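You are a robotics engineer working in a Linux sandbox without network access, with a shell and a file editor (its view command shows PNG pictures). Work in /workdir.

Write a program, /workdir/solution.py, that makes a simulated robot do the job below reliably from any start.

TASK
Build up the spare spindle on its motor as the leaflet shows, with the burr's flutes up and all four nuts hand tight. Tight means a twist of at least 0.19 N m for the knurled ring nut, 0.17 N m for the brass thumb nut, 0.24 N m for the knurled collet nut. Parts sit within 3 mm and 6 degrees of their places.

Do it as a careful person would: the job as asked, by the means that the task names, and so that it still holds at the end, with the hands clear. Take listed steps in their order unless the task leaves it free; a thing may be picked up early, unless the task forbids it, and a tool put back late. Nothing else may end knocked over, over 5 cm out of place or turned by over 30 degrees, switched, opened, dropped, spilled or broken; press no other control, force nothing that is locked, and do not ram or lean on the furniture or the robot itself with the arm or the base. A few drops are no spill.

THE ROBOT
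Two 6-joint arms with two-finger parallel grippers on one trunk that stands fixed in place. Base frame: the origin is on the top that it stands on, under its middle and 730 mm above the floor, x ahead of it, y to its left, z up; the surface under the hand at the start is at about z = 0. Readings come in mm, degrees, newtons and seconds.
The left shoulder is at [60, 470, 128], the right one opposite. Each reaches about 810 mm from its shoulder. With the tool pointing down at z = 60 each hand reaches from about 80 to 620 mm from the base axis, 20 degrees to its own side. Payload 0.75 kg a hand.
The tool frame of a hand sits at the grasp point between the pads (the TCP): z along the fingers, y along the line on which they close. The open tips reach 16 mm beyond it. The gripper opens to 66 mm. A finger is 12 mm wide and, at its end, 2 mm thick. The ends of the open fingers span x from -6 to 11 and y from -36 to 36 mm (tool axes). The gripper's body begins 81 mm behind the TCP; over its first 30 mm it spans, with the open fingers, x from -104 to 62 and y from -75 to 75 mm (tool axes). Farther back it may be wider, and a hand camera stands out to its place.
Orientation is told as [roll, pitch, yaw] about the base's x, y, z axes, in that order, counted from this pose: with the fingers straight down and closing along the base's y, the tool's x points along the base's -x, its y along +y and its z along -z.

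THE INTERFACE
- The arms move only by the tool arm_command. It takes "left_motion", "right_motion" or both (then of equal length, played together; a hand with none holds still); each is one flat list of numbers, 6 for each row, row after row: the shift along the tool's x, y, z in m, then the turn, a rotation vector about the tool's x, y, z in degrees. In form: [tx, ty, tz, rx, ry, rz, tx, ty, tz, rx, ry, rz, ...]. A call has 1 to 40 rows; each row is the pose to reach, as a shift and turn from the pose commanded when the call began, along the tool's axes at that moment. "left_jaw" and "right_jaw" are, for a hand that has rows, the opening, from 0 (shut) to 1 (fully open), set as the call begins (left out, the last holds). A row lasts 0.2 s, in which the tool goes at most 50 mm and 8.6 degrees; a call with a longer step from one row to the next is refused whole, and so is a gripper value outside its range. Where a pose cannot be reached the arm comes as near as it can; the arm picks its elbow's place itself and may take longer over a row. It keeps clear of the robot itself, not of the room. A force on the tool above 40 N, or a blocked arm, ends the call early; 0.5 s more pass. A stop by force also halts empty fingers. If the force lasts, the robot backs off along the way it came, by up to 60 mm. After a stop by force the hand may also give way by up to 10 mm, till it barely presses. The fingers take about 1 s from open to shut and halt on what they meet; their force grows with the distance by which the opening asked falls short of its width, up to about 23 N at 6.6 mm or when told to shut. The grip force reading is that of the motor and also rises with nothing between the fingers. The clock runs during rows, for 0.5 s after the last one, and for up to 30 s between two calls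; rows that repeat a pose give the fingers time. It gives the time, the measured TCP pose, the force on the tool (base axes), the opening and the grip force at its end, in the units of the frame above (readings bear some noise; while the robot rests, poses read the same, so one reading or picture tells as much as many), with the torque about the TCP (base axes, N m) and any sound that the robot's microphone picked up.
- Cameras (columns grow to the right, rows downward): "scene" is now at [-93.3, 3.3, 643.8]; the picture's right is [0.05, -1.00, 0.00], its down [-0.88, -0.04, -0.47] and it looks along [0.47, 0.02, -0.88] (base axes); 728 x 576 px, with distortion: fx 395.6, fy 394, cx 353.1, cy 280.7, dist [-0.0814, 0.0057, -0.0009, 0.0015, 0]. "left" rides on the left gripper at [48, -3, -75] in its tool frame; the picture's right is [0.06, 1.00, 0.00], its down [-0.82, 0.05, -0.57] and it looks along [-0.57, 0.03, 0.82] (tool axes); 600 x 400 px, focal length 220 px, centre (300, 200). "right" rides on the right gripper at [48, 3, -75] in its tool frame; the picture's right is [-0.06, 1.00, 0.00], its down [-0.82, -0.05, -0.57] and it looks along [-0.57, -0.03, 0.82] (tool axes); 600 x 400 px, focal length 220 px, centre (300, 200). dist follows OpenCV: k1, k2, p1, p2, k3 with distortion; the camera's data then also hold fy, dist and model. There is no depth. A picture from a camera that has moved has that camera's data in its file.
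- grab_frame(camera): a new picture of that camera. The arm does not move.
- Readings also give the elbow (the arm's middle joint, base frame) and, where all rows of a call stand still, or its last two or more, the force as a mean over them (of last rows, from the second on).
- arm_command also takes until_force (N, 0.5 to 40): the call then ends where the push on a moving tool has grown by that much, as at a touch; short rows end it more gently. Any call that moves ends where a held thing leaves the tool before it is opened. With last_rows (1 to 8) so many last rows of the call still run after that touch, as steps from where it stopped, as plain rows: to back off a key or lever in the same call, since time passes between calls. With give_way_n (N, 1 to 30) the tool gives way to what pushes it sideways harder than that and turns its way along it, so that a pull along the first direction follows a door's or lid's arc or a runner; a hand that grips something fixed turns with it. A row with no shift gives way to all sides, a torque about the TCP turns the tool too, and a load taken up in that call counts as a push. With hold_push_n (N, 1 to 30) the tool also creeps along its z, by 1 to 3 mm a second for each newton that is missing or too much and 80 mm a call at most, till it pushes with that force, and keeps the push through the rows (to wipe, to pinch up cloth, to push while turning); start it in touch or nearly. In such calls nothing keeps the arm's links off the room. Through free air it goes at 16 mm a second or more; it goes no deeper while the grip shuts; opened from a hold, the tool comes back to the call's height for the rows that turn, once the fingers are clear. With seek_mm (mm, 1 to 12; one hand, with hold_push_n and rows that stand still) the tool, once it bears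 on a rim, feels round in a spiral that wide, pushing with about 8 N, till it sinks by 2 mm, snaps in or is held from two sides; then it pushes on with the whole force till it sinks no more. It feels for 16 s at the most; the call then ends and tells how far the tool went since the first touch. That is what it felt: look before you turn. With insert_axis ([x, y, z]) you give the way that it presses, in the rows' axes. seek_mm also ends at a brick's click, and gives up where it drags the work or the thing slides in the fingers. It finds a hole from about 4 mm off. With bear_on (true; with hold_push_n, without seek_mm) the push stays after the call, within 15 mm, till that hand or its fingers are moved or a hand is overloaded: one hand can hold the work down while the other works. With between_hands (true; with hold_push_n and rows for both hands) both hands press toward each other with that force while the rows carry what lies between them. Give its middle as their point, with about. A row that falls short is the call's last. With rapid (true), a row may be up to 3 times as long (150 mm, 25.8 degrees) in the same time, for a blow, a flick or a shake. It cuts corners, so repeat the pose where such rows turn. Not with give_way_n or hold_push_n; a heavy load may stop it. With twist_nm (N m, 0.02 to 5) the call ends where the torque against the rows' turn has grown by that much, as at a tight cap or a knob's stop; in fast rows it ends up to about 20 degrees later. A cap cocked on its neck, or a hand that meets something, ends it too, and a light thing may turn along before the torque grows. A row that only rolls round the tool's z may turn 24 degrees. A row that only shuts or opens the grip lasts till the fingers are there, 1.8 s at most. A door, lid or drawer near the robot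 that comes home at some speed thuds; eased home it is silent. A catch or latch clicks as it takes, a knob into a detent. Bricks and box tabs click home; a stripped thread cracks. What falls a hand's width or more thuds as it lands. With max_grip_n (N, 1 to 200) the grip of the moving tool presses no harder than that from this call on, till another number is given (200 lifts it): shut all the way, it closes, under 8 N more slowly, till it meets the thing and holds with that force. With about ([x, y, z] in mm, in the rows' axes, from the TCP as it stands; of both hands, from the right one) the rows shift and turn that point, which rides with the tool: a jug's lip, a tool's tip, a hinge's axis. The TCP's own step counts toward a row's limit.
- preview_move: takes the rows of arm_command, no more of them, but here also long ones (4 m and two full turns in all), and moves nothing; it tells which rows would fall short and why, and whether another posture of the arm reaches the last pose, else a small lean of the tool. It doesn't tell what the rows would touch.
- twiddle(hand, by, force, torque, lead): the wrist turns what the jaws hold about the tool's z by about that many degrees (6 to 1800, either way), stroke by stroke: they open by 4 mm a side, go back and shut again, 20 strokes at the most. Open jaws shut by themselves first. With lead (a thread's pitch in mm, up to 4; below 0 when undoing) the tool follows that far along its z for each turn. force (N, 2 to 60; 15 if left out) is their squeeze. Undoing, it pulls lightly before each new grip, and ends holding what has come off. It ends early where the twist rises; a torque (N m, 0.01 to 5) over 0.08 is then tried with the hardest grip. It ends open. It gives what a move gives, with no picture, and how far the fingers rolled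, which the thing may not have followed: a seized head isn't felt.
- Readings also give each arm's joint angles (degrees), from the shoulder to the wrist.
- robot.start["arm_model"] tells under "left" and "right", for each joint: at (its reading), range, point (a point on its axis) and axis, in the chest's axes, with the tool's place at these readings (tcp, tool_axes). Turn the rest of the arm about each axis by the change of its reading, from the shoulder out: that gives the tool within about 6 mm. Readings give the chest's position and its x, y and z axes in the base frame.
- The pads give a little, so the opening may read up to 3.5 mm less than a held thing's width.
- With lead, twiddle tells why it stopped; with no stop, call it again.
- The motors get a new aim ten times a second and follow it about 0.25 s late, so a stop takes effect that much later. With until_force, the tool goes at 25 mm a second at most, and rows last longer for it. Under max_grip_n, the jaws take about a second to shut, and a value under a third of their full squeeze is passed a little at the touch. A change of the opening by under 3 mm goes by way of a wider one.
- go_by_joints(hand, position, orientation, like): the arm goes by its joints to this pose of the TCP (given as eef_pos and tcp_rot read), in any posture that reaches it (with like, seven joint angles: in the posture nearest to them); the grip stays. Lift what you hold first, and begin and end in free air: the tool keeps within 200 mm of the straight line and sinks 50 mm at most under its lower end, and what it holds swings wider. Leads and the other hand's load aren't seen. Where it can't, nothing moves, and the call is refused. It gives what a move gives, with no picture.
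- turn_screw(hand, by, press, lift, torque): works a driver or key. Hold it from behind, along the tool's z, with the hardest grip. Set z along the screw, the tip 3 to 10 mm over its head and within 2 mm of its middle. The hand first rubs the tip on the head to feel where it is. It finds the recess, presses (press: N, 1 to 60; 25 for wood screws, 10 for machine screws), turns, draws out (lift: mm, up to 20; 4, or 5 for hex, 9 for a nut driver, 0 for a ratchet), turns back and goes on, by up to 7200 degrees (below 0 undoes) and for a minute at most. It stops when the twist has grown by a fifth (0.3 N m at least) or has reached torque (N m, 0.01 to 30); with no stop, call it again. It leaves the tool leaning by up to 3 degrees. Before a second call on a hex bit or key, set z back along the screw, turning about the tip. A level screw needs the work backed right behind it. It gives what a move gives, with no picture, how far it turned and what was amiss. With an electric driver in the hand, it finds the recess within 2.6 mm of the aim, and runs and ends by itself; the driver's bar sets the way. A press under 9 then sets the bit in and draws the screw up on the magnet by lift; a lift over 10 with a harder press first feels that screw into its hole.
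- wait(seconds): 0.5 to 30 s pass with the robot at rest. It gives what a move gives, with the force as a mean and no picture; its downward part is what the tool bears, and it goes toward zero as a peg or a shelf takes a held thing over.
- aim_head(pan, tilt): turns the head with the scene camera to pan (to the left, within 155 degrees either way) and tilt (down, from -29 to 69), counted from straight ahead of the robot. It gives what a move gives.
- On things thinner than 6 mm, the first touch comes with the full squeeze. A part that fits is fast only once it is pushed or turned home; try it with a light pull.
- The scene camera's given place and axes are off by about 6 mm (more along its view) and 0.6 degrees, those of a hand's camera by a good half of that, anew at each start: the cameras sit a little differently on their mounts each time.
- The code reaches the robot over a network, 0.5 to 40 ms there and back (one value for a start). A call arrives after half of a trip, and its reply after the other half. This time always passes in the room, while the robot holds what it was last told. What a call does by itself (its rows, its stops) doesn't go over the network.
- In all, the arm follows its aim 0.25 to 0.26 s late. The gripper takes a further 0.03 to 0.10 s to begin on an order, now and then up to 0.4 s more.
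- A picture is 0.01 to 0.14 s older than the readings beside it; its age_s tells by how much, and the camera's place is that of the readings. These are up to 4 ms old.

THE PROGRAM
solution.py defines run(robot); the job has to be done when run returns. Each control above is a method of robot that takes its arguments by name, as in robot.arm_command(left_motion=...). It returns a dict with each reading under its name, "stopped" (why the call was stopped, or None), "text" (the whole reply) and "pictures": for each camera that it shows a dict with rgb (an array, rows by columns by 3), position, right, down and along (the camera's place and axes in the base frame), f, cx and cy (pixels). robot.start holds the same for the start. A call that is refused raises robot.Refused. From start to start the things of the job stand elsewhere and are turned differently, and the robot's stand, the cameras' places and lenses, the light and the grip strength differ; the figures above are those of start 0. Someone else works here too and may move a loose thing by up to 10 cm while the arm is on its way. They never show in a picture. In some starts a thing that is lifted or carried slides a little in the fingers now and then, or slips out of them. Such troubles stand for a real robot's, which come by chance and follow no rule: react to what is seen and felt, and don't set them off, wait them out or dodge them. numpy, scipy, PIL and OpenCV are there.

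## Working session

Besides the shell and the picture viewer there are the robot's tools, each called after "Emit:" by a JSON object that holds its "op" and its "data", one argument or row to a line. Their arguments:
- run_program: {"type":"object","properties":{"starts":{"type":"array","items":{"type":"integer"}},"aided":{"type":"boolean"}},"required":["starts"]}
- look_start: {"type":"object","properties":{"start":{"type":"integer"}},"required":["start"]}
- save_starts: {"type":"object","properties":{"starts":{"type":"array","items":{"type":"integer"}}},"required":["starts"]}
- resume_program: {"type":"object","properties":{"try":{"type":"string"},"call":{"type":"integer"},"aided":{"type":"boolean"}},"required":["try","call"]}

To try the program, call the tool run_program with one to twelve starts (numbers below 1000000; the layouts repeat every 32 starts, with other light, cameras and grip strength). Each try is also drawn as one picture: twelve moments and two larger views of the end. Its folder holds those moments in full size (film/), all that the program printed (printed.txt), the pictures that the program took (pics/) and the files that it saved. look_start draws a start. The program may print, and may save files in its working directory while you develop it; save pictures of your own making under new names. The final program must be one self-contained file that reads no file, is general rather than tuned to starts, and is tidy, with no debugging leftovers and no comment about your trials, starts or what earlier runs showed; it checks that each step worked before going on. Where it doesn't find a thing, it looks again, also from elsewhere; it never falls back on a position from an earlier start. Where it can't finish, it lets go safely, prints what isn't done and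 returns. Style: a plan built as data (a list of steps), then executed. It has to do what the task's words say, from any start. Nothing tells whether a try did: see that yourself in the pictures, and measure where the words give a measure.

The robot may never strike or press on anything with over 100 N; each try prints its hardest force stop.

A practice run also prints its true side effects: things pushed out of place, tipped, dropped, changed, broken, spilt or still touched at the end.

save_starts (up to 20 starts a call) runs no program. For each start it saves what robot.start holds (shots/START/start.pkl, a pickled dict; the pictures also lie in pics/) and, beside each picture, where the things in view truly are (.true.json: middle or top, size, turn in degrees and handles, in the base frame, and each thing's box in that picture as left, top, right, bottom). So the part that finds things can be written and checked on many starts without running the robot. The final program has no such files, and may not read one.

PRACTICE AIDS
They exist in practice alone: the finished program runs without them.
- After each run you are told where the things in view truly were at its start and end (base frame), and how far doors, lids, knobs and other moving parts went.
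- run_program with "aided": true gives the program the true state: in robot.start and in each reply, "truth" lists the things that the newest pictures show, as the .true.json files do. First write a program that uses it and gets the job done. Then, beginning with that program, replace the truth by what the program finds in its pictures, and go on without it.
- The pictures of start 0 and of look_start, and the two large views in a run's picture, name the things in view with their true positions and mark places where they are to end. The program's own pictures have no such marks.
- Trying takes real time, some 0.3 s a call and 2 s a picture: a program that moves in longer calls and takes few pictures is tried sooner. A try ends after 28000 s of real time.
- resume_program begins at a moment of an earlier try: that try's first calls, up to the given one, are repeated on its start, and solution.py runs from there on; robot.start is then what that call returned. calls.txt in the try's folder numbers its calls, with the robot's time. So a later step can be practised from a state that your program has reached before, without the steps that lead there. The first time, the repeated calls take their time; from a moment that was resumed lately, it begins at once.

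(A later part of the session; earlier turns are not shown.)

```bash
cd /workdir/runs; sed -n '/== knurled ring nut/,/== nose/p' 016_start42/log.txt | grep -v "down\|narrow" | cut -c1-170 | awk '/more/{printf "%s:%s ", $(NF-2),$(NF-1); next}{print}'
```

```text
[  874] == knurled ring nut (531.1, 384)
[  879]   inspect knurled ring nut [ -6.62 198.65  17.12] 0 True 0.72 71 TRUE [ -7. 199.  18.] tilt 0 yaw 16.0
[  879]   grip knurled ring nut left 1.2 lean 10 [ 2.13  0.   19.6 ] to (0, 0) [-45.   2. 130.  -4.  40.  -2.] [-61.  20.  72.  -3.  79.  -3.]
[  883]   close 0.84 [-0.18  0.18  0.02 -0.49 -0.2   0.03] 0.78 TRUE [ -7. 199.  18.] tilt 0 yaw 16.0
[  887]   at [ 0.49 -0.1   0.92  0.1   0.3  -0.32] [0.1, 0.5, 2.1]
[  888]   shut 38.7
[  898]    held foot [ -0.32   0.48 231.14] mid [ -0.3    0.5  236.64] 0.3 TRUE [  0.   1. 237.] tilt 1 yaw 1.0
[  917]    held foot [  0.28  -1.72 164.97] mid [  0.2   -1.65 170.47] 1.1 TRUE [  0.  -1. 172.] tilt 1 yaw 1.0
[  923]    peck [-0.06  0.26] 168.1
[  934]    held foot [  0.33  -0.31 160.48] mid [  0.3   -0.25 165.98] 0.7 TRUE [  0.   0. 167.] tilt 0 yaw 0.0
[  941]   sits 0.96 0.96 [ -0.07  -0.2  160.51] mid [ -0.03  -0.15 166.01] 0.6 TRUE [  0.   0. 167.] tilt 0 yaw 0.0 (575.1, 426)
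[  963]   roll 259 259 [  0.    -0.25 164.07] 38.9 [-2.4, 3.2, -1.0] 0.08 False None
[  984]   roll 259 519 [ -0.3   -0.06 164.87] 38.4 [0.7, -2.0, -1.2] 0.05 False None
[ 1008]   roll 259 778 [  0.36   0.04 162.71] 38.9 [2.4, -4.3, -0.2] 0.03 False None
[ 1025]   # 454 arm_command stopped in row 3 (left hand): the torque grew by the amount asked; the commanded pose is now the measured one
-76.6:0.11 -72.6:0.15 -69.0:0.16 -64.9:0.17 -61.1:0.2 -57.0:0.3 -53.2:0.25 -49.2:0.19 -45.4:0.28 -41.3:0.21 -37.2:0.26 -33.2:0.24 -29.1:0.26 -25.1:0.26 -20.9:0.22 -17.1:0.22 -13.5:0.23 -9.1:0.25 -5.1:0.25 -1.1:0.22 2.6:0.23 6.9:0.22 10.9:0.2 14.9:0.21 18.8:0.23 23.0:0.13 26.7:0.19 31.2:0.19 35.0:0.19 38.7:0.18 42.7:0.24 46.7:0.26 50.9:0.19 54.5:0.26 58.4:0.27 62.7:0.3 66.8:0.24 70.9:0.27 74.6:0.24 78.6:0.19 82.6:0.24 86.7:0.22 90.8:0.23 94.7:0.26 98.9:0.22 103.2:0.21 106.9:0.24 110.5:0.23 114.5:0.24 118.8:0.23 123.1:0.15 127.1:0.2 130.7:0.18 135.2:0.15 139.1:0.19 143.0:0.2 147.1:0.19 150.7:0.21 155.0:0.18 159.3:0.18 163.1:0.17 [ 1268]   roll 293 1071 [  0.06   0.19 160.3 ] 38.4 [0.8, -1.0, 2.3] 0.17 True False
[ 1290]   # 525 arm_command stopped in row 3 (left hand): the torque grew by the amount asked; the commanded pose is now the measured one
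-87.6:0.13 -83.9:0.23 -80.7:0.28 -77.1:0.34 -73.5:0.39 [ 1307]   roll 56 1126 [ -0.28  -0.02 160.17] 38.5 [-1.6, 1.2, -0.3] 0.39 True True
[ 1315]   sits 0.9 0.9 [ -0.15  -0.4  156.17] mid [ -0.14  -0.31 161.67] 0.9 TRUE [  0.   0. 162.] tilt 0 yaw -45.0 (685.6, 536)
[ 1315] == nose housing (685.6, 536)
```

```bash
cd /workdir/runs; sed -n '/== brass thumb/,/== dust/p' 016_start0/log.txt | grep -v "down\|narrow" | cut -c1-170 | awk '/more/{printf "%s:%s ", $(NF-2),$(NF-1); next}{print}'
```

```text
[  997] == brass thumb nut (577.8, 439)
[ 1006]   inspect brass thumb nut [-61.07 -96.11  19.38] 0 True 0.61 22 TRUE [-61. -96.  20.] tilt 0 yaw -8.0
[ 1014]   inspect brass thumb nut [-60.74 -96.23  19.5 ] 0 True 0.66 50 TRUE [-61. -96.  20.] tilt 0 yaw -8.0
[ 1014]   grip brass thumb nut left 2.8 lean 0 [ 0.   0.  20.2] to (0, 49) [-78.  46.  57.   1.  77.  10.] [-66.  14.  76.   1.  89.   2.]
[ 1031]   close 0.86 [-0.34  0.42  0.03 -0.11  0.02  0.  ] 0.75 TRUE [-61. -96.  20.] tilt 0 yaw -8.0
[ 1034]   at [ 0.72  0.3   0.07 -0.01  0.13  0.06] [-0.8, -2.3, 2.6]
[ 1038]   shut 20.5
[ 1051]    held foot [  0.85  45.9  203.32] mid [  0.87  45.89 210.82] 0.1 TRUE [  0.  47. 213.] tilt 0 yaw 11.0
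[ 1076]   roll 128 128 [  1.42  -0.12 192.84] 20.6 [4.3, -8.8, 1.2] 0.05 False None
[ 1098]   roll 259 387 [ -0.08   0.3  190.87] 20.9 [-0.4, 1.0, -0.5] 0.03 False None
[ 1114]   roll 259 646 [  0.93  -0.23 190.86] 20.3 [0.6, -1.0, 0.2] 0.03 False None
[ 1130]   roll 259 905 [  0.09   0.18 190.87] 20.9 [1.2, -3.4, 0.9] 0.05 False None
[ 1146]   roll 259 1164 [  0.18   0.15 190.67] 21.1 [1.2, -2.6, -0.2] 0.01 False None
[ 1164]   roll 259 1424 [  0.31   0.07 190.46] 20.5 [2.6, -3.5, 2.0] 0.0 False None
[ 1185]   roll 259 1683 [ -0.11   0.4  189.27] 21.1 [0.8, -3.6, 3.1] 0.03 False None
[ 1208]   roll 259 1942 [ -0.08   0.32 189.07] 20.8 [-1.4, 1.8, 0.2] 0.09 False None
[ 1233]   roll 259 2201 [  0.73   0.19 188.16] 20.3 [0.2, -2.1, 0.0] 0.0 False None
[ 1248]   # 521 arm_command stopped in row 3 (left hand): the torque grew by the amount asked; the commanded pose is now the measured one
-74.8:0.03 -70.9:0.09 -67.0:0.1 -63.0:0.11 -59.0:0.14 -55.2:0.15 -51.5:0.16 -47.6:0.17 -43.7:0.24 -39.8:0.24 -36.0:0.28 -32.2:0.31 -27.9:0.28 -23.8:0.25 -20.0:0.3 -15.3:0.15 -11.8:0.21 -7.1:0.07 -3.3:0.16 0.6:0.18 4.2:0.27 8.0:0.27 12.2:0.29 15.9:0.27 20.0:0.22 24.4:0.19 28.3:0.22 32.4:0.24 37.4:0.05 40.5:0.18 44.1:0.23 48.3:0.19 52.7:0.13 56.5:0.22 60.5:0.2 64.5:0.21 67.6:0.36 70.9:0.42 [ 1349]   roll 201 2402 [  5.57   4.6  188.25] 19.6 [-0.6, 7.0, 0.5] 0.42 True True
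[ 1362]   sits 0.92 0.92 [  0.41  48.73 179.93] mid [  0.45  48.73 187.43] 0.3 TRUE [  0.  49. 187.] tilt 0 yaw -123.0 (749.4, 565)
[ 1362] == brass thumb nut (749.4, 565)
[ 1369]   inspect brass thumb nut [  18.45 -377.7     7.49] 180 True 0.57 27 TRUE [  15. -380.    8.] tilt 0 yaw 137.0
[ 1373]   inspect brass thumb nut [  14.65 -379.61    7.21] 0 True 0.61 44 TRUE [  15. -380.    8.] tilt 0 yaw 137.0
[ 1380]   inspect brass thumb nut [  14.49 -379.79    7.34] 0 True 0.59 60 TRUE [  15. -380.    8.] tilt 0 yaw 137.0
[ 1380]   grip brass thumb nut right 0.3 lean 0 [ 0.   0.  20.2] to (0, -49) [ 32.  -8. 144.   1.  43.   3.] [68. 25. 58.  1. 95.  0.]
[ 1385]   close 0.9 [ 0.03 -0.21 -0.08 -0.01 -0.02  0.  ] 0.54 TRUE [  15. -380.    8.] tilt 0 yaw 137.0
[ 1390]   at [ 0.37  0.03  1.42  0.03  0.34 -0.17] [-0.2, -1.0, 1.7]
[ 1391]   shut 20.5
[ 1402]    held foot [ -2.66 -48.84 207.59] mid [ -2.57 -48.51 215.09] 2.6 TRUE [ -2. -49. 215.] tilt 0 yaw 177.0
[ 1428]    held foot [ -0.08 -49.18 185.59] mid [ -0.06 -49.03 193.09] 1.2 TRUE [  0. -49. 194.] tilt 0 yaw 177.0
[ 1444]   roll 129 129 [ -0.64   1.09 192.  ] 20.6 [3.9, 8.0, -2.5] 0.03 False None
[ 1483]   roll 259 389 [ -0.54   0.86 193.5 ] 21.3 [-1.0, -0.9, -0.3] 0.05 False None
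[ 1508]   roll 258 647 [ -0.18   0.36 188.4 ] 20.6 [3.0, 4.9, 7.7] 0.03 False None
[ 1535]   roll 259 906 [  0.2   -0.4  187.22] 21.0 [1.3, 1.8, 0.5] 0.01 False None
[ 1555]   roll 260 1166 [  0.34  -0.34 189.31] 21.0 [-0.6, 0.3, -0.3] 0.04 False None
[ 1574]   roll 259 1425 [ -0.03   0.01 189.68] 20.4 [2.7, 3.6, 1.1] 0.04 False None
[ 1608]   # 633 arm_command stopped in row 11 (right hand): the torque grew by the amount asked; the commanded pose is now the measured one
96.5:0.09 100.5:0.07 104.2:0.11 108.5:0.07 112.5:0.09 116.6:0.07 [ 1630]   roll 246 1670 [  0.09   0.02 187.97] 20.8 [-0.7, -2.2, -0.2] 0.07 True False
[ 1699]   # 649 arm_command stopped in row 4 (right hand): the torque grew by the amount asked; the commanded pose is now the measured one
-93.1:0.02 -89.3:0.0 -85.0:0.04 -81.1:0.01 -77.2:0.01 -73.0:0.02 [ 1725]   roll 57 1727 [  0.71  -0.42 185.89] 20.5 [1.4, -0.6, 1.9] 0.02 True False
[ 1794]   # 663 arm_command stopped in row 4 (right hand): the torque grew by the amount asked; the commanded pose is now the measured one
-95.5:0.07 -91.5:0.05 -87.4:0.07 -83.4:0.08 -79.1:0.02 -75.4:0.07 [ 1822]   roll 53 1780 [  2.76  -1.9  185.85] 20.5 [1.0, 0.4, 4.7] 0.07 True False
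[ 1857]   # 678 arm_command stopped in row 3 (right hand): the torque grew by the amount asked; the commanded pose is now the measured one
-117.2:0.08 -113.6:0.19 -109.6:0.1 -105.7:0.14 -101.7:0.14 -97.8:0.17 -93.6:0.12 -89.5:0.17 -85.7:0.11 -81.5:0.12 -77.8:0.18 -73.7:0.13 -69.8:0.12 -65.9:0.14 -61.4:0.18 -57.9:0.2 -53.5:0.18 -49.8:0.14 -45.9:0.16 -41.7:0.18 -38.0:0.21 -33.5:0.19 -29.8:0.21 -25.6:0.21 -21.8:0.18 -17.8:0.17 -13.9:0.19 -9.6:0.18 -5.8:0.2 -1.7:0.2 2.4:0.24 6.2:0.22 10.0:0.23 13.9:0.26 18.1:0.22 21.9:0.22 25.9:0.28 30.1:0.2 33.9:0.24 37.9:0.23 41.9:0.19 45.9:0.24 49.8:0.22 53.8:0.26 58.0:0.26 62.2:0.2 66.0:0.2 71.0:0.03 74.0:0.16 78.7:0.14 82.3:0.17 87.2:0.1 89.8:0.23 93.4:0.33 97.4:0.27 101.5:0.33 105.5:0.33 109.4:0.33 113.2:0.33 117.2:0.32 122.5:0.12 126.3:0.2 129.5:0.24 133.0:0.38 137.0:0.4 [ 2052]   roll 266 2047 [ -3.72   7.64 185.4 ] 18.0 [4.2, 13.9, 0.5] 0.4 True True
[ 2074]   sits 0.43 0.43 [  0.23 -49.04 180.12] mid [  0.29 -49.05 187.62] 0.5 TRUE [  5. -52. 188.] tilt 0 yaw 0.0 (955.8, 749)
[ 2074] == dust ring (955.8, 749)
```

```bash
cd /workdir/runs; sed -n '/== dust ring/,/found/p' 016_start0/log.txt | grep -v "down\|narrow" | cut -c1-170; echo; grep -v "down\|narrow" 016_start8/log.txt | head -22 | cut -c1-700; echo;  sed -n '/== brass spacer/,/== ball/p' 016_start27/log.txt | grep -v "down\|narrow" | cut -c1-190;  sed -n '/== brass thumb/,/TROUBLE/p' 016_start27/log.txt | grep -v "down\|narrow" | cut -c1-190
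```

```text
[ 2074] == dust ring (955.8, 749)
[ 2083]   inspect dust ring [102.54   9.83  17.1 ] 0 True 0.66 53 TRUE [102.  11.  17.] tilt 0 yaw 95.0
[ 2085]   grip dust ring left 2.0 lean 10 [ 2.04  0.   20.61] to (0, 0) [-53.  37.  74. -10.  67.  83.] [-68.  16.  75.   1.  78.  -0.]
[ 2090]   close 0.63 [-1.77  2.1   0.36 -0.32  0.23  0.03] 0.73 TRUE [102.  11.  17.] tilt 0 yaw 95.0
[ 2092]   at [ 0.05 -0.39  0.52  0.1   0.17  0.01] [1.1, -0.2, 2.8]
[ 2094]   shut 36.7
[ 2104]    held foot [  1.62  -0.75 229.78] mid [  1.62  -0.66 234.78] 1.0 TRUE [  1.   0. 236.] tilt 1 yaw 160.0
[ 2114]    held foot [  0.32   0.48 215.8 ] mid [  0.35   0.47 220.8 ] 0.3 TRUE [  0.   1. 222.] tilt 1 yaw 161.0
[ 2119]    peck [ 0.45 -0.17] 220.0
[ 2127]    held foot [  0.58  -0.87 215.7 ] mid [  0.6   -0.79 220.7 ] 0.9 TRUE [  1.  -1. 222.] tilt 1 yaw 160.0
[ 2133]    peck [ 1.21 -1.52] 220.9
[ 2142]    held foot [  0.94  -1.05 215.78] mid [  0.93  -1.07 220.78] 0.3 TRUE [  1.  -1. 222.] tilt 1 yaw 160.0
[ 2150]    peck [ 0.01 -0.59] 217.8
[ 2159]    held foot [  0.86  -1.8  215.87] mid [  0.86  -1.78 220.87] 0.3 TRUE [  1.  -2. 222.] tilt 0 yaw 160.0
[ 2164]    peck [ 0.02 -0.28] 218.6
[ 2173]    held foot [  0.86  -1.89 216.1 ] mid [  0.88  -1.9  221.1 ] 0.2 TRUE [  1.  -2. 221.] tilt 0 yaw 160.0
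[ 2173]   TROUBLE the dust ring does not go into its place (1012.8, 803)
[ 2189]    held foot [224.95  11.25  15.55] mid [224.85  11.37  20.55] 1.7 TRUE [225.  12.  20.] tilt 0 yaw 175.0
[ 2207]   inspect dust ring [225.8   11.66   4.9 ] 0 True 0.86 87 TRUE [225.  12.   5.] tilt 0 yaw 176.0
[ 2207]   grip dust ring left 1.3 lean 10 [ 2.04 -0.   20.61] to (0, 0) [-47.  47.  57.   1.  65.  -4.] [-68.  16.  75.   1.  78.  -0.]
[ 2212]   close 0.98 [-0.32  0.35 -0.04 -0.07 -0.14  0.  ] 0.86 TRUE [225.  12.   5.] tilt 0 yaw 176.0
[ 2216]   at [ 1.62  0.73  1.97 -0.11  0.17 -0.01] [-1.9, 1.5, -1.6]
[ 2218]   shut 37.0
[ 2228]    held foot [  1.97  -0.42 231.82] mid [  2.06  -0.58 236.82] 2.1 TRUE [  2.   0. 237.] tilt 1 yaw 150.0
[ 2242]    held foot [  0.58  -0.02 216.33] mid [  0.56   0.   221.33] 0.3 TRUE [  1.   0. 221.] tilt 2 yaw 150.0
[ 2251]    peck [0.25 0.49] 217.8
[ 2260]    held foot [  1.06  -1.39 215.82] mid [  0.95  -1.13 220.82] 3.3 TRUE [  1.  -1. 221.] tilt 3 yaw 150.0
[ 2270]    peck [ 0.71 -1.7 ] 219.0
[ 2279]    held foot [  0.68  -0.24 215.9 ] mid [  0.67  -0.17 220.9 ] 0.8 TRUE [  1.   0. 221.] tilt 1 yaw 150.0
[ 2288]    peck [ 0.24 -0.66] 217.4
[ 2297]    held foot [  0.41  -0.53 216.07] mid [  0.41  -0.48 221.07] 0.6 TRUE [  1.   0. 221.] tilt 1 yaw 150.0
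[ 2306]    peck [ 1.48 -0.9 ] 217.2
[ 2315]    held foot [  1.71  -0.8  215.8 ] mid [  1.68  -0.68 220.79] 1.5 TRUE [  2.  -1. 221.] tilt 2 yaw 149.0
[ 2316]   TROUBLE the dust ring does not go into its place (1081.2, 871)
[ 2331]   grip dust ring left 1.5 lean 10 [ 2.04 -0.   19.11] to (0, 0) [-68.  16.  68.  -1.  85.   5.] [-68.  16.  75.   1.  78.  -0.]
[ 2335]   close 0.85 [-0.99  2.   -0.05 -0.01  0.03 -0.02] 0.43 TRUE [  3.  -2. 185.] tilt 0 yaw 150.0
[ 2339]   at [ 0.12 -0.65  0.93  0.34  0.08  0.2 ] [0.9, -1.7, -1.1]
[ 2340]   shut 0.0
[ 2342]   TROUBLE the dust ring is not between the fingers (1099.2, 883)
[ 2347]   grip dust ring left 1.7 lean 10 [ 2.04  0.   19.11] to (0, 0) [-70.  16.  67.   5.  86. -27.] [-68.  16.  75.   1.  78.  -0.]
[ 2352]   close 0.84 [-1.15  0.51 -0.03 -0.01  0.05 -0.02] 0.38 TRUE [  3.  -2. 185.] tilt 0 yaw 150.0
[ 2352]   TROUBLE the dust ring is not where it was (1106.5, 887)
[ 2357]   found [] unclear []

[  161]   found [(' bearing', [-202.0, 179.0, 6.0], 0, 0.82), (' bearing', [184.0, 316.0, 6.0], 0, 0.69), ('ring nut', [170.0, 178.0, 5.0], 0, 0.49), ('ust ring', [-97.0, 58.0, 17.0], 0, 0.74), ('ing burr', [95.0, -290.0, 42.0], 1, 0.83), ('humb nut', [139.0, -124.0, 19.0], 0, 0.75), ('humb nut', [157.0, 23.0, 8.0], 6, 0.74), ('s spacer', [-46.0, 328.0, 20.0], 16, 0.8), ('d shield', [75.0, 164.0, 23.0], 0, 0.75), (' housing', [-66.0, 208.0, 51.0], 0, 0.54), ('llet nut', [111.0, -372.0, 12.0], 0, 0.91), ('g collet', [37.0, -309.0, 25.0], 0, 0.84), ('el dowel', [121.0, 61.0, 27.0], 0, 0.78)] unclear [('el dowel', [-45.0, 344.0, 4.0], 4), ('el dowel', [-133.0, -457.0, 4.0], 3), ('el dowel', [10
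[  187]   inspect steel dowel [-50.62 343.47  20.76] 14 False 0.84 13 TRUE [121.  61.  27.] tilt 0 yaw -40.0
[  194]   inspect steel dowel [-38.62 347.76  11.72] 20 False 0.45 6 TRUE [121.  61.  27.] tilt 0 yaw -40.0
[  202]   inspect steel dowel [-56.44 341.31  21.4 ] 23 False 0.46 12 TRUE [121.  61.  27.] tilt 0 yaw -40.0
[  202] == steel dowel (96.8, 34)
[  208]   inspect steel dowel [-60.53 332.38  25.75] 29 False 0.83 19 TRUE [121.  61.  27.] tilt 0 yaw -40.0
[  213]   inspect steel dowel [-58.77 329.47  20.36] 28 False 0.57 12 TRUE [121.  61.  27.] tilt 0 yaw -40.0
[  221]   inspect steel dowel [-54.91 334.82  11.64] 30 False 0.54 11 TRUE [121.  61.  27.] tilt 0 yaw -40.0
[  295]   inspect brass spacer [-44.26 330.22  19.94] 0 True 0.66 53 TRUE [-45. 330.  20.] tilt 0 yaw -175.0
[  296]   grip brass spacer left 1.5 lean 10 [-0.56  0.   19.06] to (np.float64(105.0), np.float64(300.0)) [-33.  -4. 137.   6.  59.   0.] [-25.  19. 104.   6.  68.  -2.]
[  301]   close 0.9 [-0.82  0.14  0.03  0.   -0.25  0.18] 0.61 TRUE [-45. 330.  20.] tilt 0 yaw -175.0
[  305]   at [-0.59 -0.44  0.06  0.01 -0.15 -0.27] [-0.3, -0.6, 1.4]
[  307]   shut 32.6
[  314]    held foot [104.24 299.42  28.32] mid [104.12 299.62  36.32] 1.6 TRUE [103. 300.  37.] tilt 1 yaw -165.0
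[  342]   inspect steel dowel [-49.3  335.88   3.67] 90 True 0.72 7 TRUE [121.  61.  27.] tilt 0 yaw -40.0
[  347]   inspect steel dowel [-46.56 336.05   3.67] 90 True 0.61 5 TRUE [121.  61.  27.] tilt 0 yaw -40.0
[  354]   inspect steel dowel [-64.39 336.44   3.66] 90 True 0.8 19 TRUE [121.  61.  27.] tilt 0 yaw -40.0
[  402]   TROUBLE there is no way to take the steel dowel (186.5, 71)
[  426]   inspect steel dowel [-56.65 336.22   3.68] 90 True 0.7 7 TRUE [121.  61.  27.] tilt 0 yaw -40.0
[  430]   inspect steel dowel [-54.6  336.22   3.67] 90 True 0.76 8 TRUE [121.  61.  27.] tilt 0 yaw -40.0
[  486]   TROUBLE there is no way to take the steel dowel (224.6, 75)
[  510]   inspect steel dowel [-53.8  341.39   3.65] 90 True 0.5 6 TRUE [121.  61.  27.] tilt 0 yaw -40.0

[  696] == brass spacer (346.1, 221)
[  704]   inspect brass spacer [-152.21  294.22    7.94] 0 True 0.55 40 TRUE [-153.  293.    8.] tilt 0 yaw 130.0
[  708]   inspect brass spacer [-153.22  293.48    8.04] 0 True 0.56 78 TRUE [-153.  293.    8.] tilt 0 yaw 130.0
[  715]   inspect brass spacer [-153.26  293.49    8.06] 0 True 0.62 134 TRUE [-153.  293.    8.] tilt 0 yaw 130.0
[  727]   grip brass spacer left 10.9 lean 20 [ 5.08  0.   20.16] to (0, 0) [-116.  -10.  149.   14.   58. -152.] [-73.   8.  98.  -2.  54.  10.]
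[  746]   close 0.9 [ 1.89  0.3  -0.02  0.08 -0.29  0.04] 0.62 TRUE [-153.  293.    8.] tilt 0 yaw 130.0
[  748]   # 231 arm_command left hand out of reach, approached as far as the arm can: row 4 (row 4: the arm would meet the robot's body; short by 9.0 mm and 0.0 degrees)
[  748]   TROUBLE the left arm fell short of its way (389.0, 232)
[  757]   inspect brass spacer [-152.17  294.16    7.89] 0 True 0.62 51 TRUE [-153.  293.    8.] tilt 0 yaw 130.0
[  769]   grip brass spacer left 12.0 lean 20 [-1.08  0.   20.16] to (0, 0) [-116.   -9.  148.   14.   58.   28.] [ -70.    9.   97.  -10.   57. -142.]
[  783]   close 0.9 [-0.19 -0.41  0.08  0.18 -0.16 -0.01] 0.61 TRUE [-153.  293.    8.] tilt 0 yaw 130.0
[  785]   # 239 arm_command left hand out of reach, approached as far as the arm can: row 4 (row 4: the arm would meet the robot's body; short by 5.0 mm and 0.0 degrees)
[  786]   TROUBLE the left arm fell short of its way (417.6, 240)
[  794]   inspect brass spacer [-152.25  294.26    7.93] 0 True 0.59 46 TRUE [-153.  293.    8.] tilt 0 yaw 130.0
[  798]   inspect brass spacer [-153.27  293.32    8.03] 0 True 0.54 72 TRUE [-153.  293.    8.] tilt 0 yaw 130.0
[  804]   inspect brass spacer [-153.32  293.37    8.03] 0 True 0.64 139 TRUE [-153.  293.    8.] tilt 0 yaw 130.0
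[  817]   grip brass spacer left 14.9 lean 20 [ 5.08 -0.   20.16] to (0, 0) [-116.  -10.  149.   14.   58. -152.] [-73.   8.  98.  -2.  54.  10.]
[  835]   close 0.95 [ 1.19  0.09 -0.36  0.11  0.27 -0.02] 0.52 TRUE [-153.  293.    8.] tilt 0 yaw 130.0
[  837]   # 252 arm_command left hand out of reach, approached as far as the arm can: row 4 (row 4: the arm would meet the robot's body; short by 10.0 mm and 0.0 degrees)
[  837]   TROUBLE the left arm fell short of its way (460.3, 253)
[  846]   inspect brass spacer [-152.31  294.17    7.89] 0 True 0.58 44 TRUE [-153.  293.    8.] tilt 0 yaw 130.0
[  850]   inspect brass spacer [-152.62  294.01    7.79] 0 True 0.58 86 TRUE [-153.  293.    8.] tilt 0 yaw 130.0
[  855]   inspect brass spacer [-153.04  293.57    8.18] 0 True 0.59 116 TRUE [-153.  293.    8.] tilt 0 yaw 130.0
[  865]   grip brass spacer left 16.0 lean 20 [-1.08  0.   20.16] to (0, 0) [-117.   -9.  148.   14.   58.   28.] [ -70.    9.   97.  -10.   57. -142.]
[  878]   close 0.85 [ 0.71  0.09  0.19  0.19 -0.29 -0.03] 0.65 TRUE [-153.  293.    8.] tilt 0 yaw 130.0
[  879]   # 264 arm_command left hand out of reach, approached as far as the arm can: row 4 (row 4: the arm would meet the robot's body; short by 4.0 mm and 0.0 degrees)
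[  880]   TROUBLE the left arm fell short of its way (497.0, 265)
[  887]   inspect brass spacer [-152.03  294.15    7.9 ] 0 True 0.63 53 TRUE [-153.  293.    8.] tilt 0 yaw 130.0
[  897]   grip brass spacer left 17.9 lean 50 [-4.89  0.   18.99] to (np.float64(57.0), np.float64(276.0)) [-119.   17.  131.   14.   80.   11.] [-42.  29. 105.   1.  95.   1.]
[  908]   close 0.89 [-0.28 -0.18 -0.26  0.07 -0.29 -0.03] 0.73 TRUE [-153.  293.    8.] tilt 0 yaw 130.0
[  913]   at [-2.49 -0.14 -4.58 -0.44 -1.31 -0.13] [-8.8, -7.2, 20.1]
[  915]   shut 32.9
[  928]    held foot [ 55.56 279.09  27.62] mid [ 55.68 278.94  35.61] 1.4 TRUE [ 56. 278.  36.] tilt 0 yaw -135.0
[  948]   inspect brass spacer [ 57.74 275.56  19.97] 0 True 0.59 48 TRUE [ 57. 275.  20.] tilt 0 yaw -136.0
[  954]   inspect brass spacer [ 57.52 275.78  20.27] 0 True 0.62 107 TRUE [ 57. 275.  20.] tilt 0 yaw -136.0
[  955]   grip brass spacer left 3.0 lean 0 [ 0.   0.  19.2] to (0, 0) [-42.  -6. 139.   1.  47.   5.] [-75.  21.  77.   1.  82.  -2.]
[  960]   close 1.0 [-0.2  -0.14 -0.15  0.34  0.41  0.07] 0.58 TRUE [ 57. 275.  20.] tilt 0 yaw -136.0
[  963]   at [-0.5  -0.54 -0.08 -0.1   0.27  0.18] [1.3, -0.3, 2.9]
[  966]   shut 33.2
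[  977]    held foot [ -1.24   1.86 230.78] mid [ -1.32   2.07 238.78] 1.5 TRUE [ -1.   2. 239.] tilt 0 yaw -161.0
[ 1023]    held foot [  0.27  -0.66 126.92] mid [  0.25  -0.54 134.92] 0.9 TRUE [  0.  -1. 136.] tilt 0 yaw -162.0
[ 1031]   sits 0.75 0.75 [  0.29   0.06 128.15] mid [  0.18   0.2  136.15] 1.3 TRUE [  0.  -1. 136.] tilt 0 yaw -162.0 (590.8, 328)
[ 1031] == ball bearing (590.8, 328)
[ 1420] == brass thumb nut (799.5, 484)
[ 1431]   inspect brass thumb nut [  40.14 -102.4    19.37] 0 True 0.71 36 TRUE [  40. -103.   20.] tilt 0 yaw -98.0
[ 1436]   grip brass thumb nut right 7.5 lean 30 [ 7.   -0.   20.36] to (np.float64(-87.0), np.float64(156.0)) [ 55.  18. 112.  39.  43. -93.] [86. 49. 57.  1. 44. -6.]
[ 1445]   close 0.81 [-0.51  0.26 -0.12 -0.07 -0.06 -0.01] 0.78 TRUE [  40. -103.   20.] tilt 0 yaw -98.0
[ 1449]   at [ 1.13  0.63  1.43 -0.05  0.07  0.25] [1.9, 3.3, -2.5]
[ 1451]   shut 20.8
[ 1466]    held foot [-86.62 154.44  27.64] mid [-86.58 154.67  35.14] 1.8 TRUE [-86. 153.  36.] tilt 1 yaw -129.0
[ 1484]   TROUBLE no free way for the right arm (840.5, 505)
```

```bash
cd /workdir/runs; f(){ sed -n "/== $2/,/== $3/p" 016_start$1/log.txt | grep -v "narrow" | cut -c1-170 | awk '/down/{gsub(/[\[\],]/," ");printf "(%s %s,%s z%s F%.0f,%.0f,%.0f) ", $3,$4,$5,$6,$7,$8,$9; next}{print}'; }; f 1 "end shield" ball; echo; f 18 "end shield" ball
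```

```text
[  335] == end shield (183.4, 93)
[  344]   inspect end shield [184.11 323.73  18.38] 8 False 0.81 154 TRUE [184. 325.  18.] tilt 8 yaw 79.0
[  350]   inspect end shield [184.56 323.96  18.26] 8 False 0.71 250 TRUE [184. 325.  18.] tilt 8 yaw 79.0
[  357]   grip end shield left 7.9 lean 30 [10.5  -0.   30.92] to (0, 0) [ -1.  11. 122. -38.  59. 108.] [-73.   4. 111.  -3.  36.   5.]
[  367]   close 0.78 [ 1.59 -0.17  1.9  -0.68 -0.33  0.23] 0.77 TRUE [184. 325.  18.] tilt 8 yaw 79.0
[  370]   at [-0.62 -0.37 -0.07  0.11 -0.02  0.05] [1.0, -0.4, 2.6]
[  372]   shut 46.0
[  385]    held foot [ -1.08   1.43 232.34] mid [ -0.99   1.29 243.34] 0.9 TRUE [ -1.   1. 243.] tilt 1 yaw 90.0
(2.8 1.24,0.56 z223.2 F1,-4,-1) (2.4 -1.82,0.24 z220.8 F0,-4,1) (2.1 0.57,0.06 z218.7 F0,-4,0) (2.5 0.7,0.36 z216.2 F2,-4,-1) (2.1 0.77,0.37 z214.1 F1,-4,-0) (2.3 0.74,0.77 z211.8 F1,-5,-0) (10.3 0.57,0.61 z201.5 F-1,0,0) (0.3 0.57,0.61 z201.2 F-0,0,-2) (2.5 0.49,0.71 z198.7 F0,-1,-0) (0.3 0.48,0.71 z198.4 F0,0,-1) (1.9 0.36,0.45 z196.5 F0,0,-0) (1.8 -0.3,0.37 z194.7 F0,-1,-0) (2.1 -0.63,0.27 z192.6 F0,-1,-1) (0.7 -0.1,-0.18 z191.9 F0,-1,0) (1.1 0.13,0.03 z190.9 F0,-0,0) (2.1 -0.01,0.74 z188.7 F2,-0,-1) (0.9 -0.12,0.39 z187.9 F0,0,0) (0.4 -0.02,0.29 z187.5 F0,-0,-0) (2.2 0.04,0.29 z185.3 F-0,-0,1) (9.6 0.31,0.09 z175.7 F-0,0,0) (1.1 0.2,0.29 z174.6 F1,0,-0) (1.1 -0.02,0.29 z173.5 F-1,0,-1) (0.7 0.07,0.49 z172.8 F-0,-0,0) (0.3 0.06,0.49 z172.5 F-0,-0,-0) (1.9 0.04,0.43 z170.6 F0,-0,0) (0.2 0.04,0.43 z170.4 F-1,0,-0) (1.5 0.01,0.13 z168.9 F-0,0,0) (0.2 0.01,0.23 z168.7 F-1,0,0) (2.0 0.18,0.43 z166.7 F-1,1,0) (0.2 0.17,0.43 z166.5 F-0,-1,0) (2.1 0.04,0.68 z164.4 F-0,-0,0) (0.2 0.03,0.78 z164.2 F-0,-0,0) (1.9 -0.3,0.78 z162.3 F0,0,-0) (1.1 -0.01,-0.35 z161.3 F-0,0,-0) (0.9 0.08,-0.2 z160.4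 F-0,-0,-1) (37.6 0.32,0.18 z122.8 F0,-1,-0) (1.2 0.2,-0.13 z121.6 F-0,0,1) (1.2 0.18,0.27 z120.4 F-0,-0,0) (0.7 0.16,0.22 z119.7 F-0,1,-0) (0.5 0.26,-0.04 z119.2 F0,1,-1) (2.1 0.32,-0.34 z117.1 F-0,1,0) (0.7 0.,-0.19 z116.4 F-0,2,1) (1.3 -0.02,0.01 z115.1 F0,0,-0) (0.2 0.08,-0.05 z114.9 F0,1,0) (2.0 0.44,0.25 z112.9 F-0,-1,1) (0.7 0.23,0.2 z112.2 F-0,0,0) (0.5 0.22,-0.16 z111.8 F-1,0,0) (1.7 0.49,-0.16 z110.1 F-1,1,1) (0.2 0.38,-0.26 z109.9 F0,1,0) (1.9 0.25,-0.27 z108.0 F-0,1,1) (0.1 0.25,-0.27 z107.9 F-0,0,0) (2.2 -0.29,0.43 z105.7 F-0,-0,-1) (1.0 0.19,0.06 z104.7 F0,-1,-0) (1.0 0.13,-0.05 z103.8 F0,0,0) (0.5 0.32,-0.26 z103.3 F-1,1,1) (1.8 0.08,-0.26 z101.5 F-0,0,0) (0.2 0.08,-0.26 z101.3 F-0,0,1) (1.6 0.05,-0.41 z99.7 F-0,2,4) (-0.0 0.05,-0.51 z99.7 F-1,3,6) (-0.0 0.04,-0.57 z99.7 F-2,5,9) [  476]    held foot [ 0.73 -0.68 99.73] mid [  0.62  -0.69 110.73] 0.6 TRUE [  0.  -1. 110.] tilt 1 yaw 90.0
[  480]    peck [-0.1  -0.16] 103.2
(1.3 0.11,-0.43 z101.8 F0,0,-0) (0.6 0.41,-0.59 z101.2 F0,-0,0) (0.9 0.19,-0.49 z100.3 F0,1,0) (1.5 0.06,-0.04 z98.8 F-0,-1,0) (0.7 0.25,-0.2 z98.2 F0,0,0) (0.5 0.34,-0.4 z97.7 F-1,2,1) (0.1 0.19,-0.5 z97.6 F-2,6,7) [  493]    held foot [ 0.3   0.12 97.12] mid [  0.31   0.25 108.12] 0.7 TRUE [  0.   0. 108.] tilt 1 yaw 91.0
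[  501]    peck [ 0.37 -0.25] 100.4
(1.4 0.29,-0.41 z99.0 F-0,1,-1) (1.8 -0.05,0.16 z97.2 F-2,3,6) (0.2 -0.,0. z97.0 F-2,7,8) (0.2 -0.,-0.16 z96.8 F-2,6,8) [  511]    held foot [ 0.48 -0.16 97.4 ] mid [  0.45  -0.07 108.4 ] 0.5 TRUE [  0.   0. 108.] tilt 1 yaw 91.0
[  515]    peck [0.01 0.21] 100.7
(0.4 -0.06,-0.5 z100.2 F-1,-1,-0) (1.9 0.06,-0.56 z98.4 F-0,2,2) (0.2 0.06,-0.62 z98.2 F-0,3,2) (0.4 0.05,-0.62 z97.8 F-1,4,6) [  524]    held foot [ 0.19 -0.62 97.95] mid [  0.15  -0.5  108.95] 0.7 TRUE [  0.  -1. 109.] tilt 1 yaw 91.0
[  532]    peck [-0.04  0.21] 101.3
(1.3 0.38,-0.35 z100.0 F-1,-1,-1) (0.6 0.27,-0.55 z99.4 F0,0,1) (0.5 0.26,-0.55 z98.9 F-0,4,5) (-0.0 0.3,-0.7 z98.9 F-2,6,9) [  541]    held foot [ 0.55 -0.37 98.43] mid [  0.5   -0.28 109.42] 0.5 TRUE [  0.  -1. 110.] tilt 1 yaw 90.0
[  551]   sits 0.86 0.86 [ 0.27  0.06 93.98] mid [  0.26   0.04 104.98] 0.1 TRUE [  0.   0. 105.] tilt 0 yaw 90.0 (296.3, 203)
[  551] == ball bearing (296.3, 203)

[  392] == end shield (240.2, 121)
[  399]   inspect end shield [150.25  23.05  22.4 ] 10 False 0.83 156 TRUE [150.  23.  22.] tilt 10 yaw -132.0
[  405]   inspect end shield [150.21  22.45  21.98] 9 False 0.82 321 TRUE [150.  23.  22.] tilt 10 yaw -132.0
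[  411]   grip end shield right 6.0 lean 30 [10.5   0.   29.42] to (0, 0) [ 61.  45.  60. -12.  54.  36.] [71. 17. 92. -2. 40. -1.]
[  424]   close 0.98 [ 0.25  0.21  0.34  0.06 -0.1  -0.14] 0.72 TRUE [150.  23.  22.] tilt 10 yaw -132.0
[  426]   at [-0.62  0.12  0.19  0.24  0.06 -0.14] [-4.2, -8.2, 0.0]
[  429]   shut 46.4
[  439]    held foot [ -0.1   -0.25 225.28] mid [ -0.13   0.01 236.28] 1.3 TRUE [  0.   0. 236.] tilt 2 yaw -90.0
(4.9 1.06,-0.35 z218.2 F3,7,-0) (4.4 0.73,-0.99 z213.8 F2,6,0) (2.9 0.89,-0.54 z210.9 F1,4,-1) (12.7 -0.06,-0.2 z198.1 F3,9,-0) (4.2 0.13,-0.51 z193.9 F2,6,0) (3.3 0.37,-0.71 z190.6 F2,6,-1) (2.5 -0.18,-0.94 z188.1 F2,7,-0) (1.9 0.19,-0.84 z186.2 F3,6,0) (11.1 -0.08,-0.29 z175.1 F2,5,-0) (1.5 0.26,-0.63 z173.6 F-0,-1,-2) (2.5 0.19,-0.54 z171.1 F1,3,-0) (2.0 0.25,-0.39 z169.1 F0,2,-0) (1.6 0.17,-0.49 z167.5 F0,1,-1) (1.3 0.21,-0.64 z166.2 F1,2,1) (1.3 0.08,-0.52 z164.9 F0,2,1) (1.1 -0.01,-0.72 z163.8 F0,2,0) (1.3 -0.29,-0.82 z162.5 F0,3,0) (1.3 -0.08,-0.92 z161.2 F-1,2,1) (1.3 -0.16,-0.91 z159.9 F0,2,-1) (35.1 0.3,-0.01 z124.8 F-0,0,-0) (0.7 0.28,-0.46 z124.1 F0,1,-0) (0.2 0.28,-0.56 z123.9 F-1,-1,-1) (0.2 0.18,-0.36 z123.7 F-0,1,1) [  478]    held foot [  0.63  -0.11 123.74] mid [  0.63  -0.21 134.74] 0.5 TRUE [  0.   0. 135.] tilt 1 yaw -90.0
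[  486]    peck [-0.19  0.53] 127.6
(3.0 0.18,-0.59 z124.6 F0,1,-0) (1.0 0.27,-0.21 z123.6 F0,2,0) (0.1 0.4,0.14 z123.5 F0,1,0) (1.5 0.21,-0.25 z122.0 F1,1,-0) (0.3 0.16,-0.32 z121.7 F-0,2,1) (0.9 0.49,0.15 z120.8 F0,1,0) (1.2 0.36,0.27 z119.6 F0,1,-0) (1.6 0.31,0.12 z118.0 F0,2,-1) (0.1 0.44,0.47 z117.9 F-0,2,1) (2.0 0.37,-0.14 z115.9 F-1,2,1) (0.3 0.38,-0.24 z115.6 F-0,2,-0) (1.1 0.32,-0.29 z114.5 F1,1,0) (1.2 0.01,-0.54 z113.3 F-1,-1,-1) (0.1 0.11,-0.64 z113.2 F0,0,-0) (0.4 0.25,-0.19 z112.8 F0,2,0) [  508]    held foot [  0.53  -0.1  112.64] mid [  0.41  -0.37 123.63] 1.5 TRUE [  0.   0. 124.] tilt 2 yaw -90.0
[  517]    peck [-0.18  0.63] 118.7
(0.4 -0.21,0.6 z118.3 F1,2,-0) (1.2 0.25,-0.02 z117.1 F-1,2,0) (1.1 0.14,-0.57 z116.0 F1,3,0) (0.2 0.14,-0.57 z115.8 F0,-0,-1) (0.9 0.18,-0.41 z114.9 F-0,2,1) (0.5 0.09,-0.52 z114.4 F-0,1,-1) (0.4 0.4,-0.52 z114.0 F1,4,0) (0.2 0.4,-0.52 z113.8 F0,1,1) [  530]    held foot [  0.33  -0.66 113.51] mid [  0.28  -0.77 124.51] 0.6 TRUE [  0.  -1. 125.] tilt 1 yaw -90.0
[  540]    peck [0.19 0.36] 117.7
(1.0 0.15,-0.65 z116.7 F1,2,0) (0.4 0.19,-0.5 z116.3 F1,2,-0) (0.1 0.42,-0.15 z116.2 F-0,-0,0) [  546]    held foot [  0.57  -0.09 116.29] mid [  0.45  -0.27 127.29] 1.1 TRUE [  0.   0. 127.] tilt 2 yaw -90.0
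[  556]    peck [-0.2   0.64] 122.0
(2.1 -0.,-0.48 z119.8 F0,2,-0) (0.8 -0.06,-0.63 z119.0 F1,3,-0) (0.2 -0.06,-0.53 z118.8 F-0,0,-0) (0.6 -0.12,-0.18 z118.2 F0,1,0) (0.3 -0.14,-0.33 z117.9 F1,1,-1) (0.9 0.1,-0.08 z117.0 F1,1,1) (0.3 0.1,-0.18 z116.7 F0,1,-0) (1.7 0.12,-0.67 z115.1 F0,2,-0) (1.4 0.3,-0.38 z113.7 F1,2,0) (0.8 0.24,-0.53 z112.9 F-0,1,0) (0.9 0.25,-0.53 z112.0 F0,2,-0) (0.9 0.2,-0.58 z111.1 F-0,1,0) (0.3 0.2,-0.58 z110.8 F0,0,-0) (1.1 0.15,-0.43 z109.7 F-0,1,1) (1.3 0.2,-0.39 z108.4 F0,1,0) (1.4 0.15,-0.64 z107.0 F0,1,1) (0.5 0.09,-0.59 z106.5 F1,2,0) (0.6 0.3,-0.59 z105.9 F0,1,-0) (0.2 0.3,-0.59 z105.7 F1,1,-0) (1.3 0.35,-0.54 z104.4 F0,3,0) (0.5 0.19,-0.5 z103.9 F0,0,-1) (1.9 0.15,-0.21 z102.0 F0,1,0) (0.3 0.15,-0.31 z101.7 F0,2,0) (0.9 0.17,-0.02 z100.8 F-0,1,0) (0.2 0.17,-0.12 z100.6 F1,1,0) (0.4 0.2,-0.27 z100.2 F0,1,-0) [  598]    held foot [  0.16  -0.42 100.18] mid [  0.05  -0.83 111.18] 2.2 TRUE [  0.  -1. 111.] tilt 2 yaw -90.0
[  606]   sits 0.8 0.8 [ 0.16 -0.37 93.76] mid [  0.08  -0.44 104.76] 0.5 TRUE [  0.  -1. 105.] tilt 0 yaw -90.0 (357.1, 239)
[  606] == ball bearing (357.1, 239)
```

```bash
cd /workdir/runs; f(){ sed -n "/== $2/,/== $3/p" 016_start$1/log.txt | grep -v "narrow" | cut -c1-170 | awk '/down/{gsub(/[\[\],]/," ");if($3<0.6)printf "(%s z%s F%.0f,%.0f,%.0f) ", $3,$6,$7,$8,$9; else printf "."; next}{print}'; }; f 1 "nose" brass; echo; f 1 "spring" gold; echo; f 42 "ball" "brass sp" | head -24; grep -B6 "TROUBLE the steel" 016_start18/log.txt | cut -c1-170
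```

```text
[ 1192] == nose housing (586.2, 448)
[ 1200]   inspect nose housing [ -5.02 150.96  49.83] 0 True 0.8 150 TRUE [ -5. 151.  50.] tilt 0 yaw -12.0
[ 1201]   grip nose housing left 0.8 lean 10 [12.11 -0.   73.23] to (0, 0) [-67.  -7. 128.   1.  50. -10.] [-69.  17.  78. -10.  82.  68.]
[ 1205]   close 0.84 [ 0.32 -0.36 -0.08 -0.04 -0.23  0.06] 0.71 TRUE [ -5. 151.  50.] tilt 0 yaw -12.0
[ 1207]   at [-0.37  0.    0.16  0.04 -0.2  -0.17] [1.4, -4.6, -1.1]
[ 1211]   shut 58.0
[ 1224]    held foot [ -2.65  -0.27 233.75] mid [ -2.97  -0.4  271.75] 0.5 TRUE [ -3.   0. 271.] tilt 0 yaw -90.0
.......(-0.2 z164.2 F1,-4,-1) (0.3 z163.9 F2,-7,1) [ 1242]    held foot [  0.88  -0.61 164.21] mid [  1.04  -0.98 202.21] 0.6 TRUE [  1.  -1. 202.] tilt 1 yaw -90.0
[ 1249]    peck [-0.24  0.24] 168.2
.(0.4 z166.6 F3,-8,0) ..(-0.1 z164.8 F2,-5,1) .(0.0 z163.5 F3,-7,0) ..(0.0 z161.4 F2,-6,0) .(0.0 z159.9 F2,-7,0) ..(0.4 z156.3 F3,-8,1) ..(0.1 z153.8 F3,-7,2) .(0.3 z152.5 F2,-8,0) .......(0.0 z136.3 F-1,0,-2) (0.1 z136.2 F1,-2,1) [ 1296]    held foot [  0.62  -1.23 135.89] mid [  0.52  -1.23 173.89] 0.1 TRUE [  1.  -1. 174.] tilt 0 yaw -90.0
[ 1310]    peck [ 0.43 -0.67] 140.9
(0.0 z140.9 F1,-3,0) .(0.3 z138.9 F2,-3,1) (0.1 z138.8 F0,-0,0) [ 1321]    held foot [  0.63  -1.36 139.19] mid [  0.78  -1.18 177.19] 0.4 TRUE [  1.  -1. 177.] tilt 0 yaw -90.0
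[ 1327]    peck [0.16 0.17] 144.1
...(0.0 z138.4 F-2,0,-2) (0.5 z137.9 F1,-3,0) [ 1338]    held foot [  1.09  -1.24 137.82] mid [  0.95  -1.08 175.82] 0.3 TRUE [  1.  -1. 176.] tilt 0 yaw -90.0
[ 1348]    peck [ 0.26 -0.38] 145.0
(0.0 z145.0 F2,-3,-0) ..(0.5 z139.4 F-0,2,-3) (0.0 z139.4 F0,-2,-1) [ 1361]    held foot [  0.9   -1.38 139.45] mid [  0.87  -1.17 177.45] 0.3 TRUE [  1.  -1. 177.] tilt 0 yaw -90.0
[ 1370]   sits 0.88 0.88 [  0.26  -0.41 102.94] mid [  0.21  -0.16 140.94] 0.4 TRUE [  1.   0. 142.] tilt 0 yaw -90.0 (672.2, 539)
[ 1370] == brass thumb nut (672.2, 539)

[ 2143] == spring collet (1032.1, 794)
[ 2149]   inspect spring collet [ -85.53 -314.52   29.13] 154 False 0.6 23 TRUE [ -85. -318.   26.] tilt 0 yaw -154.0
[ 2154]   inspect spring collet [ -85.54 -318.72   24.67] 4 False 0.66 38 TRUE [ -85. -318.   26.] tilt 0 yaw -154.0
[ 2155]   grip spring collet right 3.2 lean 10 [ 4.99  0.   32.85] to (0, 0) [ 82. -23. 150.  -8.  49.  60.] [75. 27. 51.  0. 92. -5.]
[ 2161]   close 0.96 [ 0.32  0.31  0.58  0.79 -1.83  0.03] 0.71 TRUE [ -85. -318.   26.] tilt 0 yaw -154.0
[ 2165]   at [-0.26 -0.33  0.25  0.08 -0.02  0.09] [-0.5, 1.9, -1.5]
[ 2167]   shut 15.7
[ 2177]    held foot [ -0.12   0.81 228.15] mid [ -0.14   0.4  241.65] 1.7 TRUE [  0.   0. 242.] tilt 1 yaw -100.0
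.......(0.1 z202.4 F2,9,6) (0.3 z202.1 F1,9,7) [ 2198]    held foot [ -1.17  -7.77 204.95] mid [ -0.28  -2.64 217.4 ] 22.7 TRUE [  0.   0. 215.] tilt 2 yaw -100.0
[ 2233]    peck [1.04 7.38] 210.0
.(0.0 z209.3 F0,0,2) .(0.5 z208.1 F1,2,3) (0.1 z208.0 F-0,-0,2) .(0.4 z206.8 F0,1,4) .(0.1 z205.6 F0,-1,3) (0.4 z205.2 F-0,-1,7) [ 2265]    held foot [ -1.25  -7.73 208.92] mid [ -0.13  -1.55 220.87] 27.7 TRUE [  1.   0. 217.] tilt 0 yaw -107.0
[ 2301]    peck [1.5  8.72] 209.1
(0.0 z209.1 F-1,-6,6) (0.1 z209.0 F-1,-7,5) [ 2309]    held foot [ -0.21  -0.02 206.34] mid [ -0.05   0.37 219.83] 1.8 TRUE [  0.   0. 219.] tilt 4 yaw -113.0
[ 2327]    peck [-0.37  0.96] 207.3
(0.0 z207.3 F-2,-7,6) .(-0.0 z206.1 F-3,-5,8) (-0.0 z206.1 F-2,-6,8) [ 2342]    held foot [  0.01   1.73 205.18] mid [  0.18   1.83 218.68] 0.8 TRUE [  1.   1. 218.] tilt 2 yaw -114.0
[ 2357]    peck [0.36 0.26] 207.1
.(0.1 z205.4 F1,-2,6) (-0.0 z205.5 F-2,-7,8) [ 2368]    held foot [  0.21   1.83 205.22] mid [  0.37   1.91 218.72] 0.8 TRUE [  1.   1. 218.] tilt 2 yaw -113.0
[ 2382]   sits 0.83 0.83 [  0.03   0.02 201.7 ] mid [ -0.01  -0.24 215.19] 1.1 TRUE [  1.   0. 215.] tilt 0 yaw -114.0 (1117.1, 866)
[ 2382] == gold trimming burr (1117.1, 866)

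[  483] == ball bearing (290.7, 180)
[  489]   inspect ball bearing [105.74 243.75  18.1 ] 0 True 0.84 183 TRUE [106. 244.  18.] tilt 0 yaw 76.0
[  492]   grip ball bearing left 3.5 lean 30 [ 5.5  -0.   20.76] to (0, 0) [-42.   9. 125.  40.  38. -92.] [-58.  10. 100. -12.  42.  15.]
[  499]   close 0.97 [ 0.24  0.03 -0.13 -0.05 -0.31  0.02] 0.76 TRUE [106. 244.  18.] tilt 0 yaw 76.0
[  504]   at [-1.07 -0.28  0.28  0.06 -0.23  0.07] [4.9, -4.2, -2.1]
[  507]   shut 45.8
[  518]    held foot [ -1.56  -0.51 229.18] mid [ -1.55  -0.55 235.18] 0.4 TRUE [ -1.  -1. 235.] tilt 1 yaw -10.0
..(0.1 z214.7 F2,-2,2) .(0.2 z213.2 F1,-2,2) (0.5 z212.7 F2,-2,1) [  528]    held foot [  0.13  -0.16 213.06] mid [  0.09  -0.21 219.06] 0.5 TRUE [  0.   0. 219.] tilt 1 yaw -10.0
[  530]    peck [0.1  0.07] 214.2
.......(0.5 z166.8 F-0,-0,1) (0.4 z166.4 F0,-1,3) .(0.3 z164.8 F-0,-0,2) ..(0.1 z162.4 F-1,1,5) ....(-0.4 z139.1 F-2,3,4) (-0.8 z139.9 F0,-1,-6) [  570]    held foot [  0.07  -0.04 139.43] mid [  0.12  -0.25 145.42] 2.0 TRUE [  0.   0. 146.] tilt 3 yaw -10.0
[  580]    peck [ 1.29 -1.79] 189.6
(-2.3 z191.9 F1,-1,4) (-4.1 z196.0 F-4,4,-4) [  587]    held foot [  0.38  -1.33 196.31] mid [  0.34  -1.3  202.31] 0.5 TRUE [  1.  -2. 203.] tilt 1 yaw -11.0
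[  594]    peck [ 2.7  -4.29] 262.2
(-3.9 z266.1 F1,-1,-1) (-2.9 z269.0 F1,-0,-3) [  600]    held foot [  1.4   -3.94 269.76] mid [  1.34  -3.75 275.76] 1.9 TRUE [  2.  -4. 276.] tilt 1 yaw -10.0
[  607]    peck [ 0.89 -2.44] 326.1
(-0.1 z326.3 F1,-2,2) (-7.4 z333.7 F3,-7,4) [  613]    held foot [ -0.13  -2.98 334.04] mid [ -0.5   -2.5  340.01] 5.8 TRUE [  0.  -3. 340.] tilt 6 yaw -10.0
[  613]   TROUBLE the ball bearing does not go into its place (361.6, 246)
[  625]    held foot [-182.78 -202.98   14.77] mid [-182.8  -202.99   20.77] 0.2 TRUE [-183. -203.   20.] tilt 0 yaw -26.0
..(0.5 z2.4 F-0,-2,1) .(0.0 z0.1 F-1,7,4) (-0.1 z0.2 F-1,1,4) [  647]   inspect ball bearing [240.22 168.99   6.34] 1 True 0.85 191 TRUE [239. 169.   6.] tilt 0 yaw 50.0
[  650]   grip ball bearing left 3.0 lean 30 [ 5.5   0.   20.76] to (0, 0) [-35.  30.  93.  26.  36. -58.] [-58.   9. 100. -12.  42.  15.]
[  656]   close 0.0 [-0.26  0.26  0.24  0.09 -0.34  0.09] 0.74 TRUE [239. 169.   6.] tilt 0 yaw 50.0
[  660]   at [-0.66 -0.74 -0.04  0.13 -0.04 -0.09] [4.6, -2.7, -1.0]
[  661]   shut 46.1
[  670]    held foot [ -1.21  -0.56 228.44] mid [ -1.17  -0.69 234.44] 1.4 TRUE [ -1.  -1. 234.] tilt 1 yaw -16.0
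[  240]   grip steel dowel left 1.2 lean 20 [10.21 -0.   32.75] to (-28, -28) [-83.  46.  56.   4.  57.  -9.] [-81.  28.  74.  21.  77. -95.]
[  251]   close 0.93 [ 0.19  0.33 -0.03  0.02 -0.01 -0.  ] 0.78 TRUE [ -88. -174.   27.] tilt 0 yaw -169.0
[  255]   at [-0.91 -0.26  0.07 -0.2  -0.18  0.2 ] [1.0, -8.9, -1.0]
[  256]   shut 6.7
[  266]    narrow [-0.09 -0.08  0.02  0.14 -0.44 -0.14] 0.42 wide [  0.29  -0.05   0.72   0.14 -11.12  -0.12] 0.84 0.82
[  266]    held foot [-23.35 -26.1  108.32] mid [-26.26 -26.68 123.03] 11.4 TRUE [-27. -27. 127.] tilt 1 yaw -85.0
[  266]   TROUBLE the steel dowel has slid in the fingers (151.6, 74)
```

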